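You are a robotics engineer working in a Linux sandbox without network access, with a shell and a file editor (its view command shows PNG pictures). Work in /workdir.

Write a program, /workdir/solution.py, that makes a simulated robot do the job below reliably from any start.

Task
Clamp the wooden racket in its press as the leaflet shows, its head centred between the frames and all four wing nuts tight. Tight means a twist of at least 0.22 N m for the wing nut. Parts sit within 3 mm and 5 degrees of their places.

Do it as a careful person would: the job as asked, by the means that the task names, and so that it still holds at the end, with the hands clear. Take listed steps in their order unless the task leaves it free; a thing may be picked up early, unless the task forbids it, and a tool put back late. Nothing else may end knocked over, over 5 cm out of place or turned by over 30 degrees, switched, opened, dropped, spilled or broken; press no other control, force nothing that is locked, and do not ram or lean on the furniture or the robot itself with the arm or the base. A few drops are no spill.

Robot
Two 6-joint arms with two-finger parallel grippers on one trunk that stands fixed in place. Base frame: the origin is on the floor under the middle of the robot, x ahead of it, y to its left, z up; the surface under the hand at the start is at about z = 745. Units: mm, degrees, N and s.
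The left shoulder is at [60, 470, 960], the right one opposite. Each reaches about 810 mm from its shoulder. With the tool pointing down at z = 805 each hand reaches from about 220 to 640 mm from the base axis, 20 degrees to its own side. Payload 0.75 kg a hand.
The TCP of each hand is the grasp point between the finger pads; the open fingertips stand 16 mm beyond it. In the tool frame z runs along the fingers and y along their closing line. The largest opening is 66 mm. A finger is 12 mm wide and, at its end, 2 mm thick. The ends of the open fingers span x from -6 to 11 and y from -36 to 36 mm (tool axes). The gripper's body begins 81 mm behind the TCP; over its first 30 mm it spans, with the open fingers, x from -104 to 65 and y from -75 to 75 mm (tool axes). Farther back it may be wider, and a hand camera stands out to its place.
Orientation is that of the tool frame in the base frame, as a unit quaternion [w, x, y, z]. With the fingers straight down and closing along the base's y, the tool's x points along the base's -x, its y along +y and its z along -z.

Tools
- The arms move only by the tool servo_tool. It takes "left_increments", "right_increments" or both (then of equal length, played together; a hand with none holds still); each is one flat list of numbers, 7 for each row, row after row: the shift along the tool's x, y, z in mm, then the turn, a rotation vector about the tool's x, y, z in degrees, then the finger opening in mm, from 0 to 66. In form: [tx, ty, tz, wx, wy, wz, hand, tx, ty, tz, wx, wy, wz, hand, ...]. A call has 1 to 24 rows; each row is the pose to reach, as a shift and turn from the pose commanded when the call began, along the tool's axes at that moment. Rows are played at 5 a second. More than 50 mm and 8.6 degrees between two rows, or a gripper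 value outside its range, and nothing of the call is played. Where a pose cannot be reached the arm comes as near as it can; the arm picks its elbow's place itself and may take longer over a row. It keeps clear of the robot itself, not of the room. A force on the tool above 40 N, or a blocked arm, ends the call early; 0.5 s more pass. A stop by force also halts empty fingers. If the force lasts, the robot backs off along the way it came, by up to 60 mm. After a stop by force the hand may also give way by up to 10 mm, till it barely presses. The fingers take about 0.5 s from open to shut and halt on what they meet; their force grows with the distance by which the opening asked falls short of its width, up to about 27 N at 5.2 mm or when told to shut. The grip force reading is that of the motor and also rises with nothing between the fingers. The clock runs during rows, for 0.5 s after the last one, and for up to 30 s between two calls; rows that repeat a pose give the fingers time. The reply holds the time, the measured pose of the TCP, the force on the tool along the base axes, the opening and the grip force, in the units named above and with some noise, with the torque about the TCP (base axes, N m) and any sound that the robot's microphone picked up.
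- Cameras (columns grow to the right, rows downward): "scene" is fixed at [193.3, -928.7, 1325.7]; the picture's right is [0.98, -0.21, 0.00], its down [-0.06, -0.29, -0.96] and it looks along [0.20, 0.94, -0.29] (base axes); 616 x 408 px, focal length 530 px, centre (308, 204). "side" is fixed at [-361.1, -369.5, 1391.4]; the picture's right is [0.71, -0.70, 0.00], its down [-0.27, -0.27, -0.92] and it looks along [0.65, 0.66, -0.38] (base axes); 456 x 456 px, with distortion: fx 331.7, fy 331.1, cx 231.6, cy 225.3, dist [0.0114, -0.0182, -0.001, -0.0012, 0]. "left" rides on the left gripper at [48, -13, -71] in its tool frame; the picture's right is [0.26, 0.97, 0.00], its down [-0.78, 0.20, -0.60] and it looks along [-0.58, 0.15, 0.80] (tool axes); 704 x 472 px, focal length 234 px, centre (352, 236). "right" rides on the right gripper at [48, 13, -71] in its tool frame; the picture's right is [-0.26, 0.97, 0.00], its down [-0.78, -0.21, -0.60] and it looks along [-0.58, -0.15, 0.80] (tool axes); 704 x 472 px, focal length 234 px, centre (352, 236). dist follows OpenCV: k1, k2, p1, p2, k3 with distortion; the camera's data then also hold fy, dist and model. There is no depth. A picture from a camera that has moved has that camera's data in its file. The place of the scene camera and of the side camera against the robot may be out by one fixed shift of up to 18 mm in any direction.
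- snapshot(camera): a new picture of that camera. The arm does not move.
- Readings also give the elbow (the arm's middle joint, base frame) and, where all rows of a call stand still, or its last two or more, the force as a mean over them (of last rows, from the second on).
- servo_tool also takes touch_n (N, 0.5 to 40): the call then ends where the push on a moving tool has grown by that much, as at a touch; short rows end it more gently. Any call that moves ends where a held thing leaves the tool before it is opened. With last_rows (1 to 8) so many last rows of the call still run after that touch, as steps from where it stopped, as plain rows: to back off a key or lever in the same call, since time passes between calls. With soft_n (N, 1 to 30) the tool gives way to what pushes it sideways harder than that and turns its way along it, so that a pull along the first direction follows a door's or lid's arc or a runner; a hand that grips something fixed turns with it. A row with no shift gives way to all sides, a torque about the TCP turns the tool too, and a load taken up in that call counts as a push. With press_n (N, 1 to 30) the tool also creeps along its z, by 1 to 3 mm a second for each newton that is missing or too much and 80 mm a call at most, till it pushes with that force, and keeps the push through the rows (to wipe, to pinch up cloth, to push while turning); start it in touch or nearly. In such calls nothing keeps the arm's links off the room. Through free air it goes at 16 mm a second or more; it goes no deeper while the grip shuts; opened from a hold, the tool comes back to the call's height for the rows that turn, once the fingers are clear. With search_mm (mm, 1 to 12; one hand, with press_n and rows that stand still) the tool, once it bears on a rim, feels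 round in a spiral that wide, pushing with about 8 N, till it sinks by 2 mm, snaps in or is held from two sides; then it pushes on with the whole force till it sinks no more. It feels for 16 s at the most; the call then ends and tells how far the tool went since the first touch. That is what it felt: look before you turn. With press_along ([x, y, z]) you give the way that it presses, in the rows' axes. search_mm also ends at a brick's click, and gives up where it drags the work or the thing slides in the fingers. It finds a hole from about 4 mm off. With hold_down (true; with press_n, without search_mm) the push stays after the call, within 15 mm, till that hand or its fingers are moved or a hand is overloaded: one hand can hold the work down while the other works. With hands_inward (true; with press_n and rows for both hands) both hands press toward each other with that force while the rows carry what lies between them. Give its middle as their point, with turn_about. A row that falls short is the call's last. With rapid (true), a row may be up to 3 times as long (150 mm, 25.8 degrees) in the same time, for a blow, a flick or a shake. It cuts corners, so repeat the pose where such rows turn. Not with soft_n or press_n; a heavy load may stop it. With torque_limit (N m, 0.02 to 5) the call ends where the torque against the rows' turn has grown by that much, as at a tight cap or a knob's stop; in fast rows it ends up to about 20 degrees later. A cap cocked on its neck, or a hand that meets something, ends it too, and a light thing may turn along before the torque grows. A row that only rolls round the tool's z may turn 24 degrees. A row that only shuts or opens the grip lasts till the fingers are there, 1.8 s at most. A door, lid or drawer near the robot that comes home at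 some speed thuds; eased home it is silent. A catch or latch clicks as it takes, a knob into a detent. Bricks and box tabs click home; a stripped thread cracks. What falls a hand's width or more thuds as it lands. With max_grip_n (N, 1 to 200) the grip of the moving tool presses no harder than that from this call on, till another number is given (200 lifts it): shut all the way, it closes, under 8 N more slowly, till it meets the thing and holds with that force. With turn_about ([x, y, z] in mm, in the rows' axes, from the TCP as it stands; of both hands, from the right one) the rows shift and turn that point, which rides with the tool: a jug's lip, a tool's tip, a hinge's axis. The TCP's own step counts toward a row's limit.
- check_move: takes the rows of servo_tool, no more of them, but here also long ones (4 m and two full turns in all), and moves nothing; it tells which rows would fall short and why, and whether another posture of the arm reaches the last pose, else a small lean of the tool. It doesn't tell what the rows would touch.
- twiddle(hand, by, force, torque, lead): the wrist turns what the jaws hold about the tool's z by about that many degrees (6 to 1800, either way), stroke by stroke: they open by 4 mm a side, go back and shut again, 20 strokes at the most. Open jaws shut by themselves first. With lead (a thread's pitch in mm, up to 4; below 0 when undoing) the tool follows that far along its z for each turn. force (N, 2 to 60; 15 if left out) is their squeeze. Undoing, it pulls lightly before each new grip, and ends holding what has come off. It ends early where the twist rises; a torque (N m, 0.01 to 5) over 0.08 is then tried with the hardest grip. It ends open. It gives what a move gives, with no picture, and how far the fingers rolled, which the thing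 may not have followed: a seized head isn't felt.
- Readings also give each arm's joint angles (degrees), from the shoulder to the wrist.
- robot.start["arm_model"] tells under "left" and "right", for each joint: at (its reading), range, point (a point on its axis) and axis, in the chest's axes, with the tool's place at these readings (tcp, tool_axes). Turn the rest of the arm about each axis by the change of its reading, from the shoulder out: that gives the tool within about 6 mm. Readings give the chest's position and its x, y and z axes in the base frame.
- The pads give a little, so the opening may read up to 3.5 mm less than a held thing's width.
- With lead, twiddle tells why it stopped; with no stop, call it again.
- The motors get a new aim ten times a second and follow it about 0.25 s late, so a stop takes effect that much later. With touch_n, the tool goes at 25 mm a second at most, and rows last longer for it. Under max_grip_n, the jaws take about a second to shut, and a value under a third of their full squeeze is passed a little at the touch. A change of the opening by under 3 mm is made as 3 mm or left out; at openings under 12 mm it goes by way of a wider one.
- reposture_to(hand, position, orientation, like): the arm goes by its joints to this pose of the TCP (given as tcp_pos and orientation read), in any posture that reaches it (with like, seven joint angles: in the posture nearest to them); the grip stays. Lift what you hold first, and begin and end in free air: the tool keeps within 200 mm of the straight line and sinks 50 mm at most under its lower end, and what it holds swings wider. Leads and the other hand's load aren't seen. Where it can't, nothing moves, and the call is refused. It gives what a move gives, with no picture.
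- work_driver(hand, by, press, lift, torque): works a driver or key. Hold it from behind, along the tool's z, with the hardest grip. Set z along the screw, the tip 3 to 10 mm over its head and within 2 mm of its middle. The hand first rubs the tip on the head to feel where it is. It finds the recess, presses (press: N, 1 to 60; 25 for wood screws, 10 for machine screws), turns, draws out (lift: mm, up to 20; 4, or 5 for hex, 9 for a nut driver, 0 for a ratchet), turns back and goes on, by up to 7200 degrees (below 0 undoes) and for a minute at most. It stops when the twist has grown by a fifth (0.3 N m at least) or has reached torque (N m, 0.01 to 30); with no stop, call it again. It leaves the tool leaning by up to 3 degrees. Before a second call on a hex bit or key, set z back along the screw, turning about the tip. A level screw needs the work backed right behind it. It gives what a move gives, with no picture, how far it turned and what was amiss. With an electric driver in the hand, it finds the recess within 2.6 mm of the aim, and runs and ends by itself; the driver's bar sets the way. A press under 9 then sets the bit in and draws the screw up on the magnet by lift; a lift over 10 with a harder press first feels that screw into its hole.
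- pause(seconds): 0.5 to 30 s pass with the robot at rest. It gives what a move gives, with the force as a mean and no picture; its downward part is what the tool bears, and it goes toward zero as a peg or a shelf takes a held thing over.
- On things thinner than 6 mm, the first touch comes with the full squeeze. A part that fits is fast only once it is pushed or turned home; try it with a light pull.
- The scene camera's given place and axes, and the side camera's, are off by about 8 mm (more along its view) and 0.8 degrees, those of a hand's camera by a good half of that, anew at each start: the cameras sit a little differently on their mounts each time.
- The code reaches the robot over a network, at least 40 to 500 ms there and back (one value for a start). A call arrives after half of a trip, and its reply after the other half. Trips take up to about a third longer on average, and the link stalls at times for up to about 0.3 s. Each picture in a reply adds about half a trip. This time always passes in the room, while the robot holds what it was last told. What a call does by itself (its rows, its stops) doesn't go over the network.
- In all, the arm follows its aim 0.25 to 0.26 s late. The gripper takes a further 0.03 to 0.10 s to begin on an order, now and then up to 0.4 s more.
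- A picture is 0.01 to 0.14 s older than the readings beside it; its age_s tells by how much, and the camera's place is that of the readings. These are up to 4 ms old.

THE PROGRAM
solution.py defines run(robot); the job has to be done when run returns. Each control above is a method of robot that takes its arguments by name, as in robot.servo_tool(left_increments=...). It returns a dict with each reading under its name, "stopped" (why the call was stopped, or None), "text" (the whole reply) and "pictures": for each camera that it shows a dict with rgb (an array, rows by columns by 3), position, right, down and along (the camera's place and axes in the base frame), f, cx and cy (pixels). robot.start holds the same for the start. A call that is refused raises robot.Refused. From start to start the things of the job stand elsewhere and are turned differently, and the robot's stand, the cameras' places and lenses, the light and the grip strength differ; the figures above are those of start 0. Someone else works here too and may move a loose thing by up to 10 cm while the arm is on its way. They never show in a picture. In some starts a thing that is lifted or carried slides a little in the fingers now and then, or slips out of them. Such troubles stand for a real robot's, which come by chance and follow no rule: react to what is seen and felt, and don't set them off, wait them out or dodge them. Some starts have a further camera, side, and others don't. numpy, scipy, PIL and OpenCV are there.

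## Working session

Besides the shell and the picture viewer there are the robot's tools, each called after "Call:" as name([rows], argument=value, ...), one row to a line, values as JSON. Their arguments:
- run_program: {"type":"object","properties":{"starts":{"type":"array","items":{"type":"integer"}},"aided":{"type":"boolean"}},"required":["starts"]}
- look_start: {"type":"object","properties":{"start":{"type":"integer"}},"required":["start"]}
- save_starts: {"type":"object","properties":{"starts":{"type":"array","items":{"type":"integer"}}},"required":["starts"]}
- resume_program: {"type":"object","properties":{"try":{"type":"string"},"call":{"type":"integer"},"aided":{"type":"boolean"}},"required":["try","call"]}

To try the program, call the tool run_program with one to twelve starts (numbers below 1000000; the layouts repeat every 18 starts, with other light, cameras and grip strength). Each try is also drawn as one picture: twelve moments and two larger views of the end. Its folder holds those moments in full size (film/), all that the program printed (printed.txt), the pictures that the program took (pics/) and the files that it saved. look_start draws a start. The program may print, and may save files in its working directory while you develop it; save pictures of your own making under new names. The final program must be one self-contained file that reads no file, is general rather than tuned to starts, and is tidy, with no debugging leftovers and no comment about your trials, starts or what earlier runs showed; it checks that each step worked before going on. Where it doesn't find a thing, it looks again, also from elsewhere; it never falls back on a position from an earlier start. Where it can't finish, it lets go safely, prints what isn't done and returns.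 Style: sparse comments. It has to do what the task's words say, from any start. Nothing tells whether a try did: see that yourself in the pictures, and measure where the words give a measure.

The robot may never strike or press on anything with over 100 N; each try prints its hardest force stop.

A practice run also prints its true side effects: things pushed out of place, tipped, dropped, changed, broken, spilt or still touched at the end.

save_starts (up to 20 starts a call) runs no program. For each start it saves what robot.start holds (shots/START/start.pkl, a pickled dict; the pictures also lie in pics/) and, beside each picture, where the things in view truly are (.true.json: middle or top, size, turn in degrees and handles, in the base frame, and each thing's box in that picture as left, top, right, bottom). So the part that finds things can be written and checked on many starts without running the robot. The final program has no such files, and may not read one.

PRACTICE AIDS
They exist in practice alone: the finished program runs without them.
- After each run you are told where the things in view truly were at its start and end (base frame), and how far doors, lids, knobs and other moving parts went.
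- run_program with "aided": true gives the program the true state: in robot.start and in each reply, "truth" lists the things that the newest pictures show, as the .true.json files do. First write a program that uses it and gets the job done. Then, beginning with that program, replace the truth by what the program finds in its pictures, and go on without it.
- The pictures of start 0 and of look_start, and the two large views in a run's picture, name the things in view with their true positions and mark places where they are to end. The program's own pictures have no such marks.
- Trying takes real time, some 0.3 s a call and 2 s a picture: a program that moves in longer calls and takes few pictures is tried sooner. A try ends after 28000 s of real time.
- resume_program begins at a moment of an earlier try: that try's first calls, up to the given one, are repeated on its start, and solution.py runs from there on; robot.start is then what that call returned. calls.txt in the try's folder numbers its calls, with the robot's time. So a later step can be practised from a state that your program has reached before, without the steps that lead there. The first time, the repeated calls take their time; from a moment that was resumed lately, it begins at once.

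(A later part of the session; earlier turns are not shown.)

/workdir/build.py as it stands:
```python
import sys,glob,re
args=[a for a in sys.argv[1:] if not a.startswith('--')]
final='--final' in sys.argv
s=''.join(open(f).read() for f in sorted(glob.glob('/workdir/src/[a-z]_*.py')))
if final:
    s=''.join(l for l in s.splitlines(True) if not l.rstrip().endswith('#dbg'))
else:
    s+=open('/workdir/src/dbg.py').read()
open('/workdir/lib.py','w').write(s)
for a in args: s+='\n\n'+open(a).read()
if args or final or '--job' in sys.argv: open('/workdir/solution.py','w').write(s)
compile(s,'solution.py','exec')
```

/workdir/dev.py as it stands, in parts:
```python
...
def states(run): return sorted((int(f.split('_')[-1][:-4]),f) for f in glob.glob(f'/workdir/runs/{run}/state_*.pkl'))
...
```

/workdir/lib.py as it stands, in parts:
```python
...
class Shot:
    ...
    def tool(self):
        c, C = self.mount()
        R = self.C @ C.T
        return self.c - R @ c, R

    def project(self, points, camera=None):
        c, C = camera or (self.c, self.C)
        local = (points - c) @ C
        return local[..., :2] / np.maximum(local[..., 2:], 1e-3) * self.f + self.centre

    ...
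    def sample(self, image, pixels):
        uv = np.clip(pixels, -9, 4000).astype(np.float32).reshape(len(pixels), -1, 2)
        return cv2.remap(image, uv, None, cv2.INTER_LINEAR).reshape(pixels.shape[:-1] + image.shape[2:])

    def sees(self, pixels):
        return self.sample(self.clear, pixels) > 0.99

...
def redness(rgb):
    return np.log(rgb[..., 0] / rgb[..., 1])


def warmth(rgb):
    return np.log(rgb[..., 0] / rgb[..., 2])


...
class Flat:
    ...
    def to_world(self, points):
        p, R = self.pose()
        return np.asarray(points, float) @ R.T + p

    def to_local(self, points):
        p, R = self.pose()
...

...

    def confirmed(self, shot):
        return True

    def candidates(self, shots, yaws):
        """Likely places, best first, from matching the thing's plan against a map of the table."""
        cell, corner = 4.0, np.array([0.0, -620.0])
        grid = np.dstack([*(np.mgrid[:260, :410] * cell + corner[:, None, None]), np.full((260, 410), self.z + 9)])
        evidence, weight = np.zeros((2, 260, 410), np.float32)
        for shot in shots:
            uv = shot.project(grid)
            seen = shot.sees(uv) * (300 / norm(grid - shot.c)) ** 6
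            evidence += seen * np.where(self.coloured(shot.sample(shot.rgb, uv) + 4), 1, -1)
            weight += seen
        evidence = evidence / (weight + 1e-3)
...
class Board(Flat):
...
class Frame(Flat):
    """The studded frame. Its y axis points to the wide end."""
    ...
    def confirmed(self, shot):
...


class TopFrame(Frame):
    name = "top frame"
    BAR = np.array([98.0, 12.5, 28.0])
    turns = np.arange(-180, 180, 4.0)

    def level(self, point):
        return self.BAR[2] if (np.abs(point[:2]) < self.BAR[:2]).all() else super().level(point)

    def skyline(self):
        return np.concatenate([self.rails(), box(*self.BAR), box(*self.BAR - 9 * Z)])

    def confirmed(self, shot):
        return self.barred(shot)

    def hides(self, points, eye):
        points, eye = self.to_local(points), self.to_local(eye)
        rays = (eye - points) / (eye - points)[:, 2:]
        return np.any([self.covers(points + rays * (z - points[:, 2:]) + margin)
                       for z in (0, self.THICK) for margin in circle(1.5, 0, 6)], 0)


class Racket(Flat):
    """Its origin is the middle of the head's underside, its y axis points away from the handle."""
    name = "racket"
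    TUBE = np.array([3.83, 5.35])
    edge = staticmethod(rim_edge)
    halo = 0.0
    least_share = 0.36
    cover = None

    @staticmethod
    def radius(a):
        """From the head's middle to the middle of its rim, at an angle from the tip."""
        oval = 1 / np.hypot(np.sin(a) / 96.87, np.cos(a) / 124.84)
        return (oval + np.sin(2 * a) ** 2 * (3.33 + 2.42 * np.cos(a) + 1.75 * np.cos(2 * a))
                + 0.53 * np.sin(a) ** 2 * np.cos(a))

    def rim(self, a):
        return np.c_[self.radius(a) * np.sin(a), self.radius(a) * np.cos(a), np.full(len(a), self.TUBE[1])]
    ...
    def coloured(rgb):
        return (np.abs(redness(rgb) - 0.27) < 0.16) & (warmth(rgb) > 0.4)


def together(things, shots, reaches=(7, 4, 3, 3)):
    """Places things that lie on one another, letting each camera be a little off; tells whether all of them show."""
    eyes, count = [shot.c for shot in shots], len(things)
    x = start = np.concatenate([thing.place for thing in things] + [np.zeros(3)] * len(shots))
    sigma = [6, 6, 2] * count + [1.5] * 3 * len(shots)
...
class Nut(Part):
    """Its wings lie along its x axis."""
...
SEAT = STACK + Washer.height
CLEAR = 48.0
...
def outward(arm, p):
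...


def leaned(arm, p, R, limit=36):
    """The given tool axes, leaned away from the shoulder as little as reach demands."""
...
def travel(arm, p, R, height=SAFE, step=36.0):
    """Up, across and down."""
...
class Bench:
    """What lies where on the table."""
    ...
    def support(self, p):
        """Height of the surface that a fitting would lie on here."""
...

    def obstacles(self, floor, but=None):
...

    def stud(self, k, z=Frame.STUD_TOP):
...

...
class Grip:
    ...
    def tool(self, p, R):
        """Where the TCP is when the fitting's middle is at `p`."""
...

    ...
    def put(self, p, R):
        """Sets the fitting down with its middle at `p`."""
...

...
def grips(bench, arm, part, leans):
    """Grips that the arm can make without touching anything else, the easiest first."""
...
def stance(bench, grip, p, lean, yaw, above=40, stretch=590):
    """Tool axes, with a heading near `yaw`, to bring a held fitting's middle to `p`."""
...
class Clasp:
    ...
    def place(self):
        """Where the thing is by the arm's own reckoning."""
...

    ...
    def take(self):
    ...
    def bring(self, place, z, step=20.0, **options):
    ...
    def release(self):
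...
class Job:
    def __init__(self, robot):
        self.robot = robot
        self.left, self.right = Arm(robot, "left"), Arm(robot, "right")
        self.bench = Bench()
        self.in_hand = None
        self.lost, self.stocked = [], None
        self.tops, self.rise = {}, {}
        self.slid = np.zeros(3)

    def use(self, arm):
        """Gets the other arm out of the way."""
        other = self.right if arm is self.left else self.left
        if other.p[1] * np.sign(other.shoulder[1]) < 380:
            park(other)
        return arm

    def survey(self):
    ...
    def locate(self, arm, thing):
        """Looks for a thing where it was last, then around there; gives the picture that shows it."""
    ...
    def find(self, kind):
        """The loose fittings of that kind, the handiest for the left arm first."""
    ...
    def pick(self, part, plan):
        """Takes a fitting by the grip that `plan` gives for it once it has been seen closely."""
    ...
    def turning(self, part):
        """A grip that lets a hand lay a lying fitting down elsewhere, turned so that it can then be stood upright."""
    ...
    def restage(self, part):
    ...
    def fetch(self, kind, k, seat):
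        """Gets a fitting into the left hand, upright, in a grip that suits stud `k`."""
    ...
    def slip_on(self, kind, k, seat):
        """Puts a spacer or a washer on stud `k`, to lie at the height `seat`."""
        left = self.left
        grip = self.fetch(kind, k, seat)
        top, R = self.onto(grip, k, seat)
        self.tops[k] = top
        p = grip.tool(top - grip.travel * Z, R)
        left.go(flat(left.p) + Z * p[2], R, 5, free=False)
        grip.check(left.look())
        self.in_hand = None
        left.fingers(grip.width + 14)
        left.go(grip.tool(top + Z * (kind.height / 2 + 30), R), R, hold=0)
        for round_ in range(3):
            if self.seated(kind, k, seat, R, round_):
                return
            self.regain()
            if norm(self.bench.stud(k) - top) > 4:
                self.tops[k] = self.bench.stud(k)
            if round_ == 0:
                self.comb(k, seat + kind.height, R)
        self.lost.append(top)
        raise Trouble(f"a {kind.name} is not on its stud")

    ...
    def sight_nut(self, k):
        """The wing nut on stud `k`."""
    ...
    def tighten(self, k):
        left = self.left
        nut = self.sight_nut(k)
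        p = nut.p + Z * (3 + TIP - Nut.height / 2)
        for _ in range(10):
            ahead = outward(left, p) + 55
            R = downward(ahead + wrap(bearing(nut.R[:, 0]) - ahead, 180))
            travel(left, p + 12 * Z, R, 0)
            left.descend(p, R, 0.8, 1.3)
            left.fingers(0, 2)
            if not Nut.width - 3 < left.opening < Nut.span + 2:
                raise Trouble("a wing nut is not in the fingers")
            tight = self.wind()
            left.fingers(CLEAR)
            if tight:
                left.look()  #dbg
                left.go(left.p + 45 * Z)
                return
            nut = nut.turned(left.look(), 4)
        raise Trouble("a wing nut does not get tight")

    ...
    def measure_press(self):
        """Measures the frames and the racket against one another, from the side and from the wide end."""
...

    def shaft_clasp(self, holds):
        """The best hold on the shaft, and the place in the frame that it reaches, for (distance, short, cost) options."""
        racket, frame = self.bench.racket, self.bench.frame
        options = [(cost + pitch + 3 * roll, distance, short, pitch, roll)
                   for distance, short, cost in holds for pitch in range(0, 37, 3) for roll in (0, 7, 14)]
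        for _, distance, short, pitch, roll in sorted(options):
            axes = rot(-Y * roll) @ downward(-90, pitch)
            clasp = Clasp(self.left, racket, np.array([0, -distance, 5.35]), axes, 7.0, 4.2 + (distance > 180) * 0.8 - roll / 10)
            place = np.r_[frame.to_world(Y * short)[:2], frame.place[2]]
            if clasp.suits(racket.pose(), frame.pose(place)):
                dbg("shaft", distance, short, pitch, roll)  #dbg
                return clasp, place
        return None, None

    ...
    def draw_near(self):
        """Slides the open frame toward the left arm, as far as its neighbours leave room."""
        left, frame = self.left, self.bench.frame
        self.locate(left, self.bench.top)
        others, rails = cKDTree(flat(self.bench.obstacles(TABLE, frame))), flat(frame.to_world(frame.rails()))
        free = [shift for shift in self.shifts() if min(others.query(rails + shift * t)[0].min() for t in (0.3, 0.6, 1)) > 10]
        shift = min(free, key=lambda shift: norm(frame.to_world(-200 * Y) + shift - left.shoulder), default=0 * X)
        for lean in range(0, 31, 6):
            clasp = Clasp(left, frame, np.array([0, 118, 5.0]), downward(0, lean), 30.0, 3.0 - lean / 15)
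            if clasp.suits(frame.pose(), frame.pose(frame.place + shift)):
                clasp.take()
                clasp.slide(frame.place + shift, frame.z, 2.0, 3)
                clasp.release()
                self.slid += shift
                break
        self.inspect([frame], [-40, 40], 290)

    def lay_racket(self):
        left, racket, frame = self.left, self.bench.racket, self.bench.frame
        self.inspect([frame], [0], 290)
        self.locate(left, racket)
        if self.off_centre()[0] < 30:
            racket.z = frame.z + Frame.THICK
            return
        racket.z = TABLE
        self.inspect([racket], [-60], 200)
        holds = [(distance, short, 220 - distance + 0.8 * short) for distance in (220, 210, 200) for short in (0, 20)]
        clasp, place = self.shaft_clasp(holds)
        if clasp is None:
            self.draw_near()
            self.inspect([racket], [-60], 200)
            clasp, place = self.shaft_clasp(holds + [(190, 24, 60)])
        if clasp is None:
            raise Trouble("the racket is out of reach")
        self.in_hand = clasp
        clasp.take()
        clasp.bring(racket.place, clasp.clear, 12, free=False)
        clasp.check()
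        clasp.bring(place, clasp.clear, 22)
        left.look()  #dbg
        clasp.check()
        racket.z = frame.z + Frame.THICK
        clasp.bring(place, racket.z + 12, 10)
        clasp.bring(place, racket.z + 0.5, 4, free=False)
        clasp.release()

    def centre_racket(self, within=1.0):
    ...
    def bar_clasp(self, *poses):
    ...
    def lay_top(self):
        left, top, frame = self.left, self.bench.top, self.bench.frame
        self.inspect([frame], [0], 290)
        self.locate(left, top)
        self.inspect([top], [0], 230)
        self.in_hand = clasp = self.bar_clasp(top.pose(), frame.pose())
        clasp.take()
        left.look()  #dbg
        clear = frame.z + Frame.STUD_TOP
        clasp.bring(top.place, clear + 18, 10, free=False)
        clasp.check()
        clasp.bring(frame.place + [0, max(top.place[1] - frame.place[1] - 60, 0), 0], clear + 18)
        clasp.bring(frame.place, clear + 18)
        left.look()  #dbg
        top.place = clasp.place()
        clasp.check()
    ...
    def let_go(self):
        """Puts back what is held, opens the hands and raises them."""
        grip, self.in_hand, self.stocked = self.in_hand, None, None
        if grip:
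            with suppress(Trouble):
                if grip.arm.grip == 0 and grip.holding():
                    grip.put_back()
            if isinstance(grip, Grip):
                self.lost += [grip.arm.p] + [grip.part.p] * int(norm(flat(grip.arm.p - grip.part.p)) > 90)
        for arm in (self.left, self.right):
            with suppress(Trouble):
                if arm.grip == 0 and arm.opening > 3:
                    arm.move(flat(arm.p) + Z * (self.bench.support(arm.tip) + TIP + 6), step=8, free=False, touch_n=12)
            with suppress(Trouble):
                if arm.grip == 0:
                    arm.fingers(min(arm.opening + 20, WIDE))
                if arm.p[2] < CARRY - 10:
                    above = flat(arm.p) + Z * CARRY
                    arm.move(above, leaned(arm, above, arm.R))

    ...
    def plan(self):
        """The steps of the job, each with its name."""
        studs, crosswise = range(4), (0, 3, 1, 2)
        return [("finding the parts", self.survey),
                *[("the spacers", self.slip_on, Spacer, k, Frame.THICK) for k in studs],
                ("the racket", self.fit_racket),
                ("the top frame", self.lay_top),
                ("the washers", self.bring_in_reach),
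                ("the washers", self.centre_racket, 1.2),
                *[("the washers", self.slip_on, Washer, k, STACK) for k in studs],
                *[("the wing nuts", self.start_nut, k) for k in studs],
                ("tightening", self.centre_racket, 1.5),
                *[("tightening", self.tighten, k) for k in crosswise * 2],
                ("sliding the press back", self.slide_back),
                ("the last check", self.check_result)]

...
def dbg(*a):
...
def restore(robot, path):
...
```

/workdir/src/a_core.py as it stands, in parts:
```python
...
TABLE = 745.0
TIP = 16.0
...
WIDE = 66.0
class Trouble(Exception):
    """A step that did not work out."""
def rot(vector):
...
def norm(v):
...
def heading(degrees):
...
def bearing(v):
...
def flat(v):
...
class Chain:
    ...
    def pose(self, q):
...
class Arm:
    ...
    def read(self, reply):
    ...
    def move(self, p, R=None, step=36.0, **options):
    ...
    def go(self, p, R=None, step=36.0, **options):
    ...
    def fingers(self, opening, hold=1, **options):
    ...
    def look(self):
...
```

```bash
cd /workdir && cat > ed.py <<'E'
def sub(path,old,new,count=1):
    s=open(path).read()
    assert old in s,(path,old[:60])
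    open(path,'w').write(s.replace(old,new,count))
def between(path,a,b,new):
    s=open(path).read(); i=s.index(a); j=s.index(b,i)
    open(path,'w').write(s[:i]+new+s[j:])
A,B,P,D,E,F,J=['/workdir/src/'+n+'.py' for n in ('a_core','b_shot','c_parts','d_survey','e_bench','f_hand','j_job')]
E
python3 - <<'E'
from ed import *
sub(J,'''                    arm.move(flat(arm.p) + Z * (self.bench.support(arm.tip) + TIP + 6), step=8, free=False, touch_n=12)''',
'''                    low = min(arm.p[2], self.bench.support(arm.tip) + TIP + 6)
                    arm.move(flat(arm.p) + Z * low, step=8, free=False, touch_n=12)''')
sub(J,'''                left.go(left.p + 45 * Z)
                return''','''                left.go(left.p + 45 * Z, leaned(left, left.p + 45 * Z, left.R))
                return''')
sub(J,'''        clasp.bring(place, racket.z + 0.5, 4, free=False)
        clasp.release()''','''        clasp.bring(place, racket.z + 0.5, 4, free=False)
        self.in_hand = None
        clasp.release()''')
sub(J,'''        self.in_hand = clasp
        clasp.take()
        clasp.bring(racket.place''','''        self.take_up(clasp)
        clasp.bring(racket.place''')
sub(J,'''        self.in_hand = clasp = self.bar_clasp(top.pose(), frame.pose())
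        clasp.take()
''','''        clasp = self.bar_clasp(top.pose(), frame.pose())
        self.take_up(clasp)
''')
sub(J,'''        clasp.release()
        frame.covered, self.bench.racket.cover = True, top
        self.measure_press()
''','''        self.in_hand = None
        clasp.release()
        frame.covered, self.bench.racket.cover = True, top

    def fit_top(self):
        top, frame = self.bench.top, self.bench.frame
        if not frame.covered:
            self.lay_top()
        self.measure_press()
        if norm(top.to_world(Frame.STUDS) - frame.to_world(Frame.STUDS + Z * (top.z - frame.z))).max() > 5:
            raise Trouble("the top frame is not on the studs")
''')
sub(J,'("the top frame", self.lay_top)','("the top frame", self.fit_top)')
sub(J,'''    def shaft_clasp(''','''    def take_up(self, clasp):
        """Takes hold of a thing, after a last look at whether it still lies there."""
        left, thing, before = self.left, clasp.thing, clasp.thing.place
        left.grip = WIDE
        p, R = clasp.tool(*thing.pose())
        travel(left, p + 45 * Z, R)
        if not thing.unmoved(left.look()):
            self.locate(left, thing)
            if norm(thing.place - before) > 5:
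                raise Trouble(f"the {thing.name} has been moved")
            thing.place = before
        self.in_hand = clasp
        clasp.take()

    def shaft_clasp(''')
sub(B,'''    def confirmed(self, shot):
        return True
''','''    def confirmed(self, shot):
        return True

    def unmoved(self, shot):
        """Whether its landmark shows where it should, and not beside that."""
        shares = []
        for points in self.LANDMARK:
            uv = shot.project(self.to_world(points))
            seen = shot.sees(uv)
            shares.append((self.marked(shot.sample(shot.rgb, uv) + 4) & seen).sum() / max(seen.sum(), 1))
        dbg("unmoved", self.name, np.array(shares))  #dbg
        return shares[0] > 0.7 and max(shares[1:]) < 0.3
''')
sub(B,'''    turns = np.arange(-180, 180, 4.0)
''','''    turns = np.arange(-180, 180, 4.0)
    LANDMARK = [np.linspace([a, -28, 10], [b, -28, 10], 10) for a, b in ((74, 96), (38, 56), (106, 124))]
    marked = staticmethod(Frame.coloured)
''')
sub(B,'''    cover = None
''','''    cover = None
    LANDMARK = [np.linspace([0, a, 13], [0, b, 13], 10) for a, b in ((-350, -366), (-312, -330), (-390, -408))]
''')
sub(B,'''        return (np.abs(redness(rgb) - 0.27) < 0.16) & (warmth(rgb) > 0.4)
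''','''        return (np.abs(redness(rgb) - 0.27) < 0.16) & (warmth(rgb) > 0.4)

    @staticmethod
    def marked(rgb):
        """The red cone between shaft and handle."""
        return redness(rgb) > 0.6
''')
sub(J,'''        left = self.left
        grip = self.fetch(Nut, k, SEAT)
''','''        left = self.left
        if k in self.threaded:
            with suppress(Trouble):
                self.sight_nut(k)
                return
        grip = self.fetch(Nut, k, SEAT)
''')
sub(J,'''        self.in_hand = None
        self.lost.append(top)
        left.fingers(CLEAR)''','''        self.in_hand = None
        self.threaded.add(k)
        self.lost.append(top)
        left.fingers(CLEAR)''')
sub(J,'''        self.tops, self.rise = {}, {}
''','''        self.tops, self.rise, self.threaded = {}, {}, set()
''')
sub(J,'''        for round_ in range(3):
            nut = Nut(bench.stud(k, SEAT + Nut.height / 2))''','''        for round_, higher in enumerate((0, 3, 8, 0)):
            nut = Nut(bench.stud(k, SEAT + Nut.height / 2 + higher))''')
E
python3 build.py --job; cat > t_mc.py <<'E'
from dev import *
import sys,time
lib.VERBOSE=False; lib.dbg=lambda *a:None
def one(seed):
    rng=np.random.default_rng(seed)
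    job=restore(None,states('032_start%d'%[0,1,2,3,5,7,9,10,12,13,16,17][seed%12])[0][1]); b=job.bench
    b.racket.place=b.frame.place+[-150,320,0]
    b.loose=[]
    for y in (84,28,-28,-84):
        if rng.random()<0.5: b.loose.append(Nut(b.board.to_world([58,y,19]),rot(Z*b.board.place[2])))
        else:
            for _ in range(50):
                a=rng.uniform(0,360); n=Nut(b.board.to_world([58,y,16]+heading(a)*rng.uniform(12,25)),rot(Z*(a+90+rng.normal()*25))@rot(X*90))
                if all(cKDTree(n.points()).query(o.points())[0].min()>4 for o in b.loose) : break
            b.loose.append(n)
    bad=[]; turned=0; t=time.time()
    left=job.left
    def plan(part): return next(grips(b,left,part,[0]),None) if part.tilt<10 else None
    while b.loose:
        parts=sorted(b.loose,key=lambda part: norm(part.p-left.shoulder)+100*(part.tilt>10))
        p=next(filter(plan,parts),None) or next(filter(job.standing,parts),None)
        if not p:
            p=next(filter(job.turning,parts),None); turned+=1
        if not p:
            bad=[(np.round(q.p[:2]).tolist(),np.round(b.board.to_local(q.p)[:2]).tolist(),round(bearing(q.R[:,2]))) for q in parts]; break
        b.loose.remove(p)
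    return seed,turned,bad,time.time()-t
from multiprocessing import Pool
R=Pool(2).map(one,range(120))
print('turned',sum(r[1]>0 for r in R),'maxtime',max(r[3] for r in R))
for r in R:
    if r[2]: print(r[0]%12,r[2])
E
python3 t_mc.py
```

```text
turned 69 maxtime 14.57625150680542
6 [([411.0, -83.0], [35.0, 25.0], -156), ([425.0, -125.0], [46.0, -17.0], -160)]
```

```bash
cd /workdir
cat > test_a.py <<'E'
def test_nuts(job):
    for _ in range(6):
        lying=[p for p in job.find(Nut) if p.tilt>10]
        if not lying: return
        part=next(filter(job.staging,lying))
        job.restage(part)
def drop_washer(job,where):
    b=job.bench
    part=[p for p in job.find(Washer) if p.p[2]>760][-1]
    grip=job.pick(part,job.standing)
    cloud=b.obstacles(TABLE+10)
    c=[b.board.to_world([x,y,0]) for x in where for y in range(-80,81,20)]
    p=max(c,key=lambda p:min(norm(flat(cloud-p)).min(),45)-0.01*p[1]); p[2]=b.support(p)+1.5+7
    grip.put(p,stance(b,grip,p,grip.lean,outward(grip.arm,p)))
    job.in_hand=None; job.stocked=None
def get_washer(job):
    for _ in range(4):
        low=[p for p in job.find(Washer) if p.p[2]<760]
        if not low: return
        job.restage(low[0])
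def clear_rail(job):
    pass
def spots(self,part,left,right,old=Bench.spots):
    if isinstance(part,Washer):
        others=[o.p for o in self.loose if o is not part]+[np.zeros(3)]
        return [p for p in [self.board.to_world([0,y,Board.RAIL]) for y in range(84,-85,-14)] if norm(flat(p-others)).min()>36]
    return old(self,part,left,right)
Bench.spots=spots
Job.plan=lambda s:[("s",s.survey),("n",test_nuts,s),("d",drop_washer,s,(-50,-40)),("g",get_washer,s),("d",drop_washer,s,(130,140)),("g",get_washer,s)]
E
python3 build.py test_a.py
```

```text
(no output)
```

Call:
run_program(starts=[2,10,5,17,6,11])

```text
start 2: the program ran to its end; ended at 401 s after 200 calls; force stops 0; side effects: none; picture: runs/033_start2/film.png
truly, at the start (base frame, mm): studded press frame middle [510.0, 258.0, 768.0], turned -91.0 degrees; wooden racket middle [362.0, 376.0, 756.0], turned -91.0 degrees; top press frame middle [698.0, 599.0, 759.0], turned -80.0 degrees; black spacer middle [319.0, -180.0, 759.0], turned -130.0 degrees; steel washer middle [357.0, -10.0, 763.0], turned 91.0 degrees; black spacer middle [485.0, -100.0, 750.0], turned -60.0 degrees; steel washer middle [358.0, -66.0, 763.0], turned 91.0 degrees; black spacer middle [487.0, -20.0, 750.0], turned 152.0 degrees; steel washer middle [360.0, -122.0, 763.0], turned 91.0 degrees; black spacer middle [522.0, -143.0, 750.0], turned -120.0 degrees; steel washer middle [361.0, -178.0, 763.0], turned 91.0 degrees; wing nut middle [418.0, -22.0, 761.0], turned 145.0 degrees; wing nut middle [416.0, -64.0, 764.0], turned -179.0 degrees; wing nut middle [418.0, -120.0, 764.0], turned -179.0 degrees; wing nut middle [419.0, -176.0, 764.0], turned -179.0 degrees; fittings board middle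 [359.0, -94.0, 753.0], turned -89.0 degrees
truly, at the end (base frame, mm): studded press frame middle [510.0, 258.0, 768.0], turned -91.0 degrees; wooden racket middle [362.0, 376.0, 756.0], turned -91.0 degrees; top press frame middle [698.0, 599.0, 759.0], turned -80.0 degrees; black spacer middle [315.0, -177.0, 759.0], turned -130.0 degrees; steel washer middle [352.0, -7.0, 763.0], turned 91.0 degrees; black spacer middle [485.0, -100.0, 750.0], turned -60.0 degrees; steel washer middle [354.0, -63.0, 763.0], turned 92.0 degrees; black spacer middle [487.0, -20.0, 750.0], turned 152.0 degrees; steel washer middle [355.0, -118.0, 763.0], turned 91.0 degrees; black spacer middle [522.0, -143.0, 750.0], turned -120.0 degrees; steel washer middle [366.0, -164.0, 761.0], turned 76.0 degrees; wing nut middle [277.0, 74.0, 751.0], turned -75.0 degrees; wing nut middle [412.0, -61.0, 764.0], turned -179.0 degrees; wing nut middle [413.0, -117.0, 764.0], turned -179.0 degrees; wing nut middle [414.0, -173.0, 764.0], turned -179.0 degrees; red scrap tray middle [541.0, -425.0, 759.0], turned -90.0 degrees
Gave up, as 'NoneType' object has no attribute 'arm'. Not done: d, g.

start 10: the program ran to its end; ended at 452 s after 216 calls; force stops 0; side effects: none; picture: runs/033_start10/film.png
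truly, at the start (base frame, mm): studded press frame middle [531.0, 153.0, 768.0], turned -90.0 degrees; wooden racket middle [381.0, 269.0, 756.0], turned -90.0 degrees; top press frame middle [663.0, 498.0, 759.0], turned -78.0 degrees; black spacer middle [517.0, -195.0, 750.0], turned -41.0 degrees; steel washer middle [376.0, -111.0, 763.0], turned 90.0 degrees; black spacer middle [316.0, -167.0, 759.0], turned 90.0 degrees; steel washer middle [376.0, -167.0, 763.0], turned 90.0 degrees; black spacer middle [496.0, -110.0, 750.0], turned 109.0 degrees; steel washer middle [376.0, -223.0, 763.0], turned 90.0 degrees; black spacer middle [316.0, -279.0, 759.0], turned 90.0 degrees; steel washer middle [376.0, -279.0, 763.0], turned 90.0 degrees; wing nut middle [434.0, -111.0, 764.0], turned -180.0 degrees; wing nut middle [451.0, -185.0, 761.0], turned 116.0 degrees; wing nut middle [434.0, -223.0, 764.0], turned -180.0 degrees; wing nut middle [434.0, -279.0, 764.0], turned -180.0 degrees; fittings board middle [376.0, -195.0, 753.0], turned -90.0 degrees
truly, at the end (base frame, mm): studded press frame middle [531.0, 153.0, 768.0], turned -90.0 degrees; wooden racket middle [381.0, 269.0, 756.0], turned -90.0 degrees; top press frame middle [663.0, 498.0, 759.0], turned -78.0 degrees; black spacer middle [517.0, -195.0, 750.0], turned -41.0 degrees; steel washer middle [378.0, -113.0, 763.0], turned 90.0 degrees; black spacer middle [319.0, -170.0, 759.0], turned 90.0 degrees; steel washer middle [379.0, -169.0, 763.0], turned 91.0 degrees; black spacer middle [496.0, -110.0, 750.0], turned 109.0 degrees; steel washer middle [379.0, -225.0, 763.0], turned 91.0 degrees; black spacer middle [319.0, -281.0, 759.0], turned 91.0 degrees; steel washer middle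 [515.0, -274.0, 746.0], turned 6.0 degrees; wing nut middle [436.0, -112.0, 764.0], turned -180.0 degrees; wing nut middle [314.0, 33.0, 751.0], turned -10.0 degrees; wing nut middle [437.0, -224.0, 764.0], turned -180.0 degrees; wing nut middle [437.0, -280.0, 764.0], turned -179.0 degrees; fittings board middle [378.0, -197.0, 753.0], turned -90.0 degrees

start 5: the program ran to its end; ended at 795 s after 369 calls; force stops 0; side effects: none; picture: runs/033_start5/film.png
truly, at the start (base frame, mm): studded press frame middle [471.0, 312.0, 768.0], turned -91.0 degrees; wooden racket middle [324.0, 432.0, 756.0], turned -91.0 degrees; top press frame middle [571.0, 635.0, 759.0], turned -90.0 degrees; black spacer middle [290.0, 29.0, 759.0], turned 3.0 degrees; steel washer middle [326.0, 39.0, 763.0], turned 90.0 degrees; black spacer middle [462.0, 15.0, 750.0], turned -136.0 degrees; steel washer middle [326.0, -17.0, 763.0], turned 90.0 degrees; black spacer middle [279.0, -15.0, 759.0], turned -156.0 degrees; steel washer middle [326.0, -73.0, 763.0], turned 90.0 degrees; black spacer middle [467.0, -45.0, 750.0], turned 99.0 degrees; steel washer middle [326.0, -129.0, 763.0], turned 90.0 degrees; wing nut middle [406.0, 33.0, 761.0], turned -134.0 degrees; wing nut middle [402.0, -27.0, 761.0], turned 113.0 degrees; wing nut middle [384.0, -73.0, 764.0], turned 180.0 degrees; wing nut middle [384.0, -129.0, 764.0], turned 180.0 degrees; fittings board middle [326.0, -45.0, 753.0], turned -90.0 degrees
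truly, at the end (base frame, mm): studded press frame middle [471.0, 312.0, 768.0], turned -91.0 degrees; wooden racket middle [324.0, 432.0, 756.0], turned -91.0 degrees; top press frame middle [571.0, 635.0, 759.0], turned -90.0 degrees; black spacer middle [289.0, 23.0, 759.0], turned 6.0 degrees; steel washer middle [332.0, 37.0, 763.0], turned 8.0 degrees; black spacer middle [462.0, 15.0, 750.0], turned -136.0 degrees; steel washer middle [330.0, -99.0, 763.0], turned -34.0 degrees; black spacer middle [285.0, -16.0, 759.0], turned -155.0 degrees; steel washer middle [332.0, -57.0, 763.0], turned 168.0 degrees; black spacer middle [467.0, -45.0, 750.0], turned 99.0 degrees; steel washer middle [282.0, -123.0, 755.0], turned 143.0 degrees; wing nut middle [336.0, 412.0, 755.0], turned 69.0 degrees; wing nut middle [349.0, -18.0, 764.0], turned -105.0 degrees; wing nut middle [388.0, -75.0, 764.0], turned 179.0 degrees; wing nut middle [387.0, -131.0, 764.0], turned 179.0 degrees; red scrap tray middle [491.0, -375.0, 759.0], turned -90.0 degrees
Gave up, as 'NoneType' object has no attribute 'arm'. Not done: g, d.

start 17: the program ran to its end; ended at 550 s after 257 calls; force stops 0; side effects: none; picture: runs/033_start17/film.png
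truly, at the start (base frame, mm): studded press frame middle [520.0, 214.0, 768.0], turned -89.0 degrees; wooden racket middle [369.0, 328.0, 756.0], turned -89.0 degrees; top press frame middle [683.0, 524.0, 759.0], turned -76.0 degrees; black spacer middle [512.0, -161.0, 750.0], turned -23.0 degrees; steel washer middle [376.0, -61.0, 763.0], turned 90.0 degrees; black spacer middle [318.0, -140.0, 759.0], turned 62.0 degrees; steel washer middle [376.0, -117.0, 763.0], turned 90.0 degrees; black spacer middle [323.0, -213.0, 759.0], turned 75.0 degrees; steel washer middle [376.0, -173.0, 763.0], turned 90.0 degrees; black spacer middle [512.0, -119.0, 750.0], turned 90.0 degrees; steel washer middle [376.0, -229.0, 763.0], turned 90.0 degrees; wing nut middle [424.0, -80.0, 761.0], turned 0.0 degrees; wing nut middle [425.0, -134.0, 761.0], turned 108.0 degrees; wing nut middle [434.0, -173.0, 764.0], turned 180.0 degrees; wing nut middle [434.0, -229.0, 764.0], turned 180.0 degrees; fittings board middle [376.0, -145.0, 753.0], turned -90.0 degrees
truly, at the end (base frame, mm): studded press frame middle [520.0, 214.0, 768.0], turned -89.0 degrees; wooden racket middle [369.0, 328.0, 756.0], turned -89.0 degrees; top press frame middle [683.0, 524.0, 759.0], turned -76.0 degrees; black spacer middle [512.0, -161.0, 750.0], turned -23.0 degrees; steel washer middle [375.0, -61.0, 763.0], turned 90.0 degrees; black spacer middle [317.0, -140.0, 759.0], turned 62.0 degrees; steel washer middle [376.0, -117.0, 763.0], turned 91.0 degrees; black spacer middle [322.0, -213.0, 759.0], turned 75.0 degrees; steel washer middle [375.0, -173.0, 763.0], turned 90.0 degrees; black spacer middle [512.0, -119.0, 750.0], turned 90.0 degrees; steel washer middle [505.0,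 -225.0, 746.0], turned 7.0 degrees; wing nut middle [299.0, 34.0, 751.0], turned -55.0 degrees; wing nut middle [311.0, 89.0, 755.0], turned 17.0 degrees; wing nut middle [433.0, -173.0, 764.0], turned -180.0 degrees; wing nut middle [433.0, -228.0, 764.0], turned -180.0 degrees; red scrap tray middle [541.0, -475.0, 759.0], turned -90.0 degrees

start 6: the program ran to its end; ended at 582 s after 308 calls; force stops 0; side effects: none; picture: runs/033_start6/film.png
truly, at the start (base frame, mm): studded press frame middle [431.0, 370.0, 768.0], turned -90.0 degrees; wooden racket middle [281.0, 486.0, 756.0], turned -90.0 degrees; top press frame middle [571.0, 723.0, 759.0], turned -76.0 degrees; black spacer middle [420.0, -32.0, 750.0], turned -38.0 degrees; steel washer middle [276.0, 89.0, 763.0], turned 90.0 degrees; black spacer middle [408.0, 91.0, 750.0], turned -43.0 degrees; steel washer middle [276.0, 33.0, 763.0], turned 90.0 degrees; black spacer middle [223.0, -41.0, 759.0], turned 34.0 degrees; steel washer middle [276.0, -23.0, 763.0], turned 90.0 degrees; black spacer middle [421.0, -73.0, 750.0], turned 7.0 degrees; steel washer middle [276.0, -79.0, 763.0], turned 90.0 degrees; wing nut middle [334.0, 89.0, 764.0], turned -180.0 degrees; wing nut middle [334.0, 33.0, 764.0], turned -180.0 degrees; wing nut middle [346.0, -17.0, 761.0], turned -180.0 degrees; wing nut middle [352.0, -76.0, 761.0], turned 95.0 degrees; fittings board middle [276.0, 5.0, 753.0], turned -90.0 degrees
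truly, at the end (base frame, mm): studded press frame middle [431.0, 370.0, 768.0], turned -90.0 degrees; wooden racket middle [281.0, 486.0, 756.0], turned -90.0 degrees; top press frame middle [571.0, 723.0, 759.0], turned -76.0 degrees; black spacer middle [420.0, -32.0, 750.0], turned -38.0 degrees; steel washer middle [275.0, 91.0, 763.0], turned 90.0 degrees; black spacer middle [408.0, 91.0, 750.0], turned -43.0 degrees; steel washer middle [275.0, 35.0, 763.0], turned 90.0 degrees; black spacer middle [222.0, -39.0, 759.0], turned 33.0 degrees; steel washer middle [275.0, -21.0, 763.0], turned 90.0 degrees; black spacer middle [421.0, -73.0, 750.0], turned 7.0 degrees; steel washer middle [287.0, -65.0, 760.0], turned 89.0 degrees; wing nut middle [333.0, 91.0, 764.0], turned 180.0 degrees; wing nut middle [325.0, 34.0, 764.0], turned 168.0 degrees; wing nut middle [319.0, -3.0, 764.0], turned -65.0 degrees; wing nut middle [405.0, 20.0, 755.0], turned 163.0 degrees; white butt cap middle [421.0, -439.0, 760.0], turned -90.0 degrees
Gave up, as matmul: Input operand 0 does not have enough dimensions (has 0, gufunc core with signature (n?,k),(k,m?)->(n?,m?) requires 1). Not done: d, g.

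start 11: the program ran to its end; ended at 493 s after 229 calls; force stops 0; side effects: none; picture: runs/033_start11/film.png
truly, at the start (base frame, mm): studded press frame middle [469.0, 317.0, 768.0], turned -89.0 degrees; wooden racket middle [317.0, 429.0, 756.0], turned -89.0 degrees; top press frame middle [593.0, 636.0, 759.0], turned -89.0 degrees; black spacer middle [275.0, -52.0, 759.0], turned -113.0 degrees; steel washer middle [330.0, 40.0, 763.0], turned 89.0 degrees; black spacer middle [463.0, -130.0, 750.0], turned 59.0 degrees; steel washer middle [329.0, -16.0, 763.0], turned 89.0 degrees; black spacer middle [468.0, -15.0, 750.0], turned 162.0 degrees; steel washer middle [328.0, -72.0, 763.0], turned 89.0 degrees; black spacer middle [287.0, -142.0, 759.0], turned -23.0 degrees; steel washer middle [328.0, -128.0, 763.0], turned 89.0 degrees; wing nut middle [388.0, 39.0, 764.0], turned 179.0 degrees; wing nut middle [387.0, -17.0, 764.0], turned 179.0 degrees; wing nut middle [369.0, -59.0, 761.0], turned 65.0 degrees; wing nut middle [386.0, -129.0, 764.0], turned 179.0 degrees; fittings board middle [329.0, -44.0, 753.0], turned -91.0 degrees
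truly, at the end (base frame, mm): studded press frame middle [469.0, 317.0, 768.0], turned -89.0 degrees; wooden racket middle [317.0, 429.0, 756.0], turned -89.0 degrees; top press frame middle [593.0, 636.0, 759.0], turned -89.0 degrees; black spacer middle [270.0, -55.0, 759.0], turned -114.0 degrees; black spacer middle [463.0, -130.0, 750.0], turned 59.0 degrees; black spacer middle [468.0, -15.0, 750.0], turned 162.0 degrees; steel washer middle [323.0, -77.0, 763.0], turned 88.0 degrees; black spacer middle [283.0, -145.0, 759.0], turned -24.0 degrees; steel washer middle [335.0, -114.0, 760.0], turned 102.0 degrees; wing nut middle [385.0, 34.0, 764.0], turned 179.0 degrees; wing nut middle [383.0, -22.0, 764.0], turned 179.0 degrees; wing nut middle [265.0, 12.0, 764.0], turned -177.0 degrees; wing nut middle [379.0, -135.0, 764.0], turned 179.0 degrees; white butt cap middle [471.0, -489.0, 760.0], turned -90.0 degrees; red scrap tray middle [491.0, -375.0, 759.0], turned -90.0 degrees; fittings board middle [324.0, -49.0, 753.0], turned -92.0 degrees
Gave up, as something is in the way of the washer. Not done: d, g.
```

```bash
cd /workdir && cat > g.sh <<'E'
g () { sed 's/  */ /g;s/\[ /[/g;s/ \]/]/g' runs/$1*_start$2/dbg.txt | awk -v a=$3 -v b=$4 '{n=substr($1,2)+0} n>=a&&n<=b' | grep -E "${5:-.}" | grep -vE "${6:-^$}" | cut -c1-${W:-130}; }
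E
. ./g.sh; for s in 2 10; do echo == $s; g 033 $s 40 400 'close|shut|restage|staged|TROUBLE|held'| head -40; done
```

```text
== 2
[54] close wing nut [418.72 -24.75 761.] [0.26 0.26 0.] 90.00 0.71 grip right 54.00 0
[62] shut [0.61 0.51 1.11] 33.50
[64] held wing nut 33.50 [0.64 0.36 0.51 0.41 0.32 0.31] [-0.26 -0.18 -0.16]
[64] restage wing nut [290. -15. 761.8] [0. 0. 63.7]
[72] staged [2.87 0.32 -0.8] 90.00 0.56
[77] close wing nut [293.05 -13.02 761.] [0.18 1.66 0.] 90.00 0.58 grip left 62.00 -25
[81] shut [2.14 -0.63 -0.49] 34.70
[83] held wing nut 34.70 [0.59 0.56 0.63 0.45 0.52 0.32] [-0.07 0.16 -0.05]
[83] restage wing nut [290. 75. 757.47] [-71.69 -0.14 -164.88]
[92] staged [-9.42 -1.25 -2.47] 0.00 0.30
[107] close washer [361.84 -180.55 763.5] [-0.02 1.06 0.] 0.00 0.75 grip right 90.00 0
[111] shut [-0.66 0.73 -1.24] 21.10
[113] held washer 21.10 [0.67 0.51 0.24 0.5 0.22 0.14] [-0.19 -0.42 -0.18]
[133] close washer [308.92 -97.91 755.5] [0.74 -0.42 0.] 0.00 0.77 grip right 60.00 0
[141] shut [4.43 -1.47 3.71] 21.10
[143] held washer 21.10 [0.67 0.59 0.23 0.57 0.26 0.13] [-0.98 -0.54 -0.58]
[143] restage washer [361.2 -166.8 764.3] [0. 0. 76.04]
[155] staged [6.03 -0.83 -3.81] 28.00 0.71
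[155] TROUBLE drop_washer Traceback (most recent call last):
[169] close washer [367.82 -169.01 760.49] [0.86 -0.81 0.] 28.00 0.67 grip right 4.00 0
[169] TROUBLE drop_washer the washer does not lie as it seemed
[180] TROUBLE drop_washer Traceback (most recent call last):
[189] TROUBLE drop_washer Traceback (most recent call last):
[198] TROUBLE drop_washer Traceback (most recent call last):
== 10
[54] close wing nut [442.32 -189.93 761.] [0.04 -0.37 0.] 90.00 0.72 grip right 26.00 0
[58] shut [0.07 -0.3 0.36] 34.80
[60] held wing nut 34.80 [0.8 0.51 0.46 0.49 0.27 0.25] [0.3 -0.02 0.16]
[60] restage wing nut [305. 30. 752.8] [0. 0. 62.66]
[68] staged [-0.84 -0.3 -0.8] 90.00 0.70
[73] close wing nut [304.46 29.66 752.] [0.3 -0.04 0.] 90.00 0.61 grip left 66.00 -25
[77] shut [0.83 -0.03 0.52] 33.80
[78] TEXT servo_tool stopped in row 3 (left hand): the held thing left the tool; the commanded pose is now the measured one
[78] TROUBLE test_nuts the left arm was stopped: stopped in row 3 (left hand): the held thing left the tool; the commanded pose is
[101] close wing nut [299.56 -10.55 752.] [0.29 0.54 0.] 90.00 0.70 grip right 14.00 10
[105] shut [0.12 1.47 0.5] 34.80
[107] held wing nut 34.80 [0.64 0.67 0.36 0.63 0.2 0.11] [-0.92 -0.07 -0.58]
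[107] restage wing nut [305. 60. 752.8] [10.81 -5.75 123.61]
[115] staged [-0.4 -1.98 -0.8] 90.00 0.52
[120] close wing nut [304.59 58.48 752.] [-0.01 0.46 0.] 90.00 0.64 grip right -58.00 -25
[124] shut [0.06 0.88 0.41] 34.80
[126] held wing nut 34.80 [0.59 0.54 0.65 0.52 0.55 0.33] [-0.29 -0.16 -0.17]
[126] restage wing nut [305. 15. 757.47] [37.51 -36.26 86.26]
[135] staged [-0.01 14.87 -2.47] 0.00 0.37
[148] close washer [366.06 -283.5 763.5] [-0.59 0.74 0.] 0.00 0.79 grip right 90.00 0
[152] shut [0.08 -0.18 -0.3] 21.10
[154] held washer 21.10 [0.74 0.46 0.29 0.45 0.19 0.15] [-0.1 0.08 -0.04]
[173] close washer [316.92 -219.58 755.5] [0.08 1.04 0.] 0.00 0.83 grip right 45.00 0
[177] shut [-0.82 2.11 1.48] 20.90
[179] held washer 20.90 [0.74 0.46 0.36 0.46 0.3 0.15] [-0.88 0.1 -0.44]
[179] restage washer [366.28 -269.58 764.3] [0. 0. 77.41]
[187] staged [0.16 -0.59 -0.8] 0.00 0.76
[189] close washer [366.29 -270.37 763.5] [-0.15 -0.2 0.] 0.00 0.78 grip right 90.00 0
[193] shut [0.4 -0.34 -0.08] 20.50
[195] held washer 20.50 [0.57 0.32 0.21 0.32 0.24 0.1] [-0.28 -0.05 -0.16]
```

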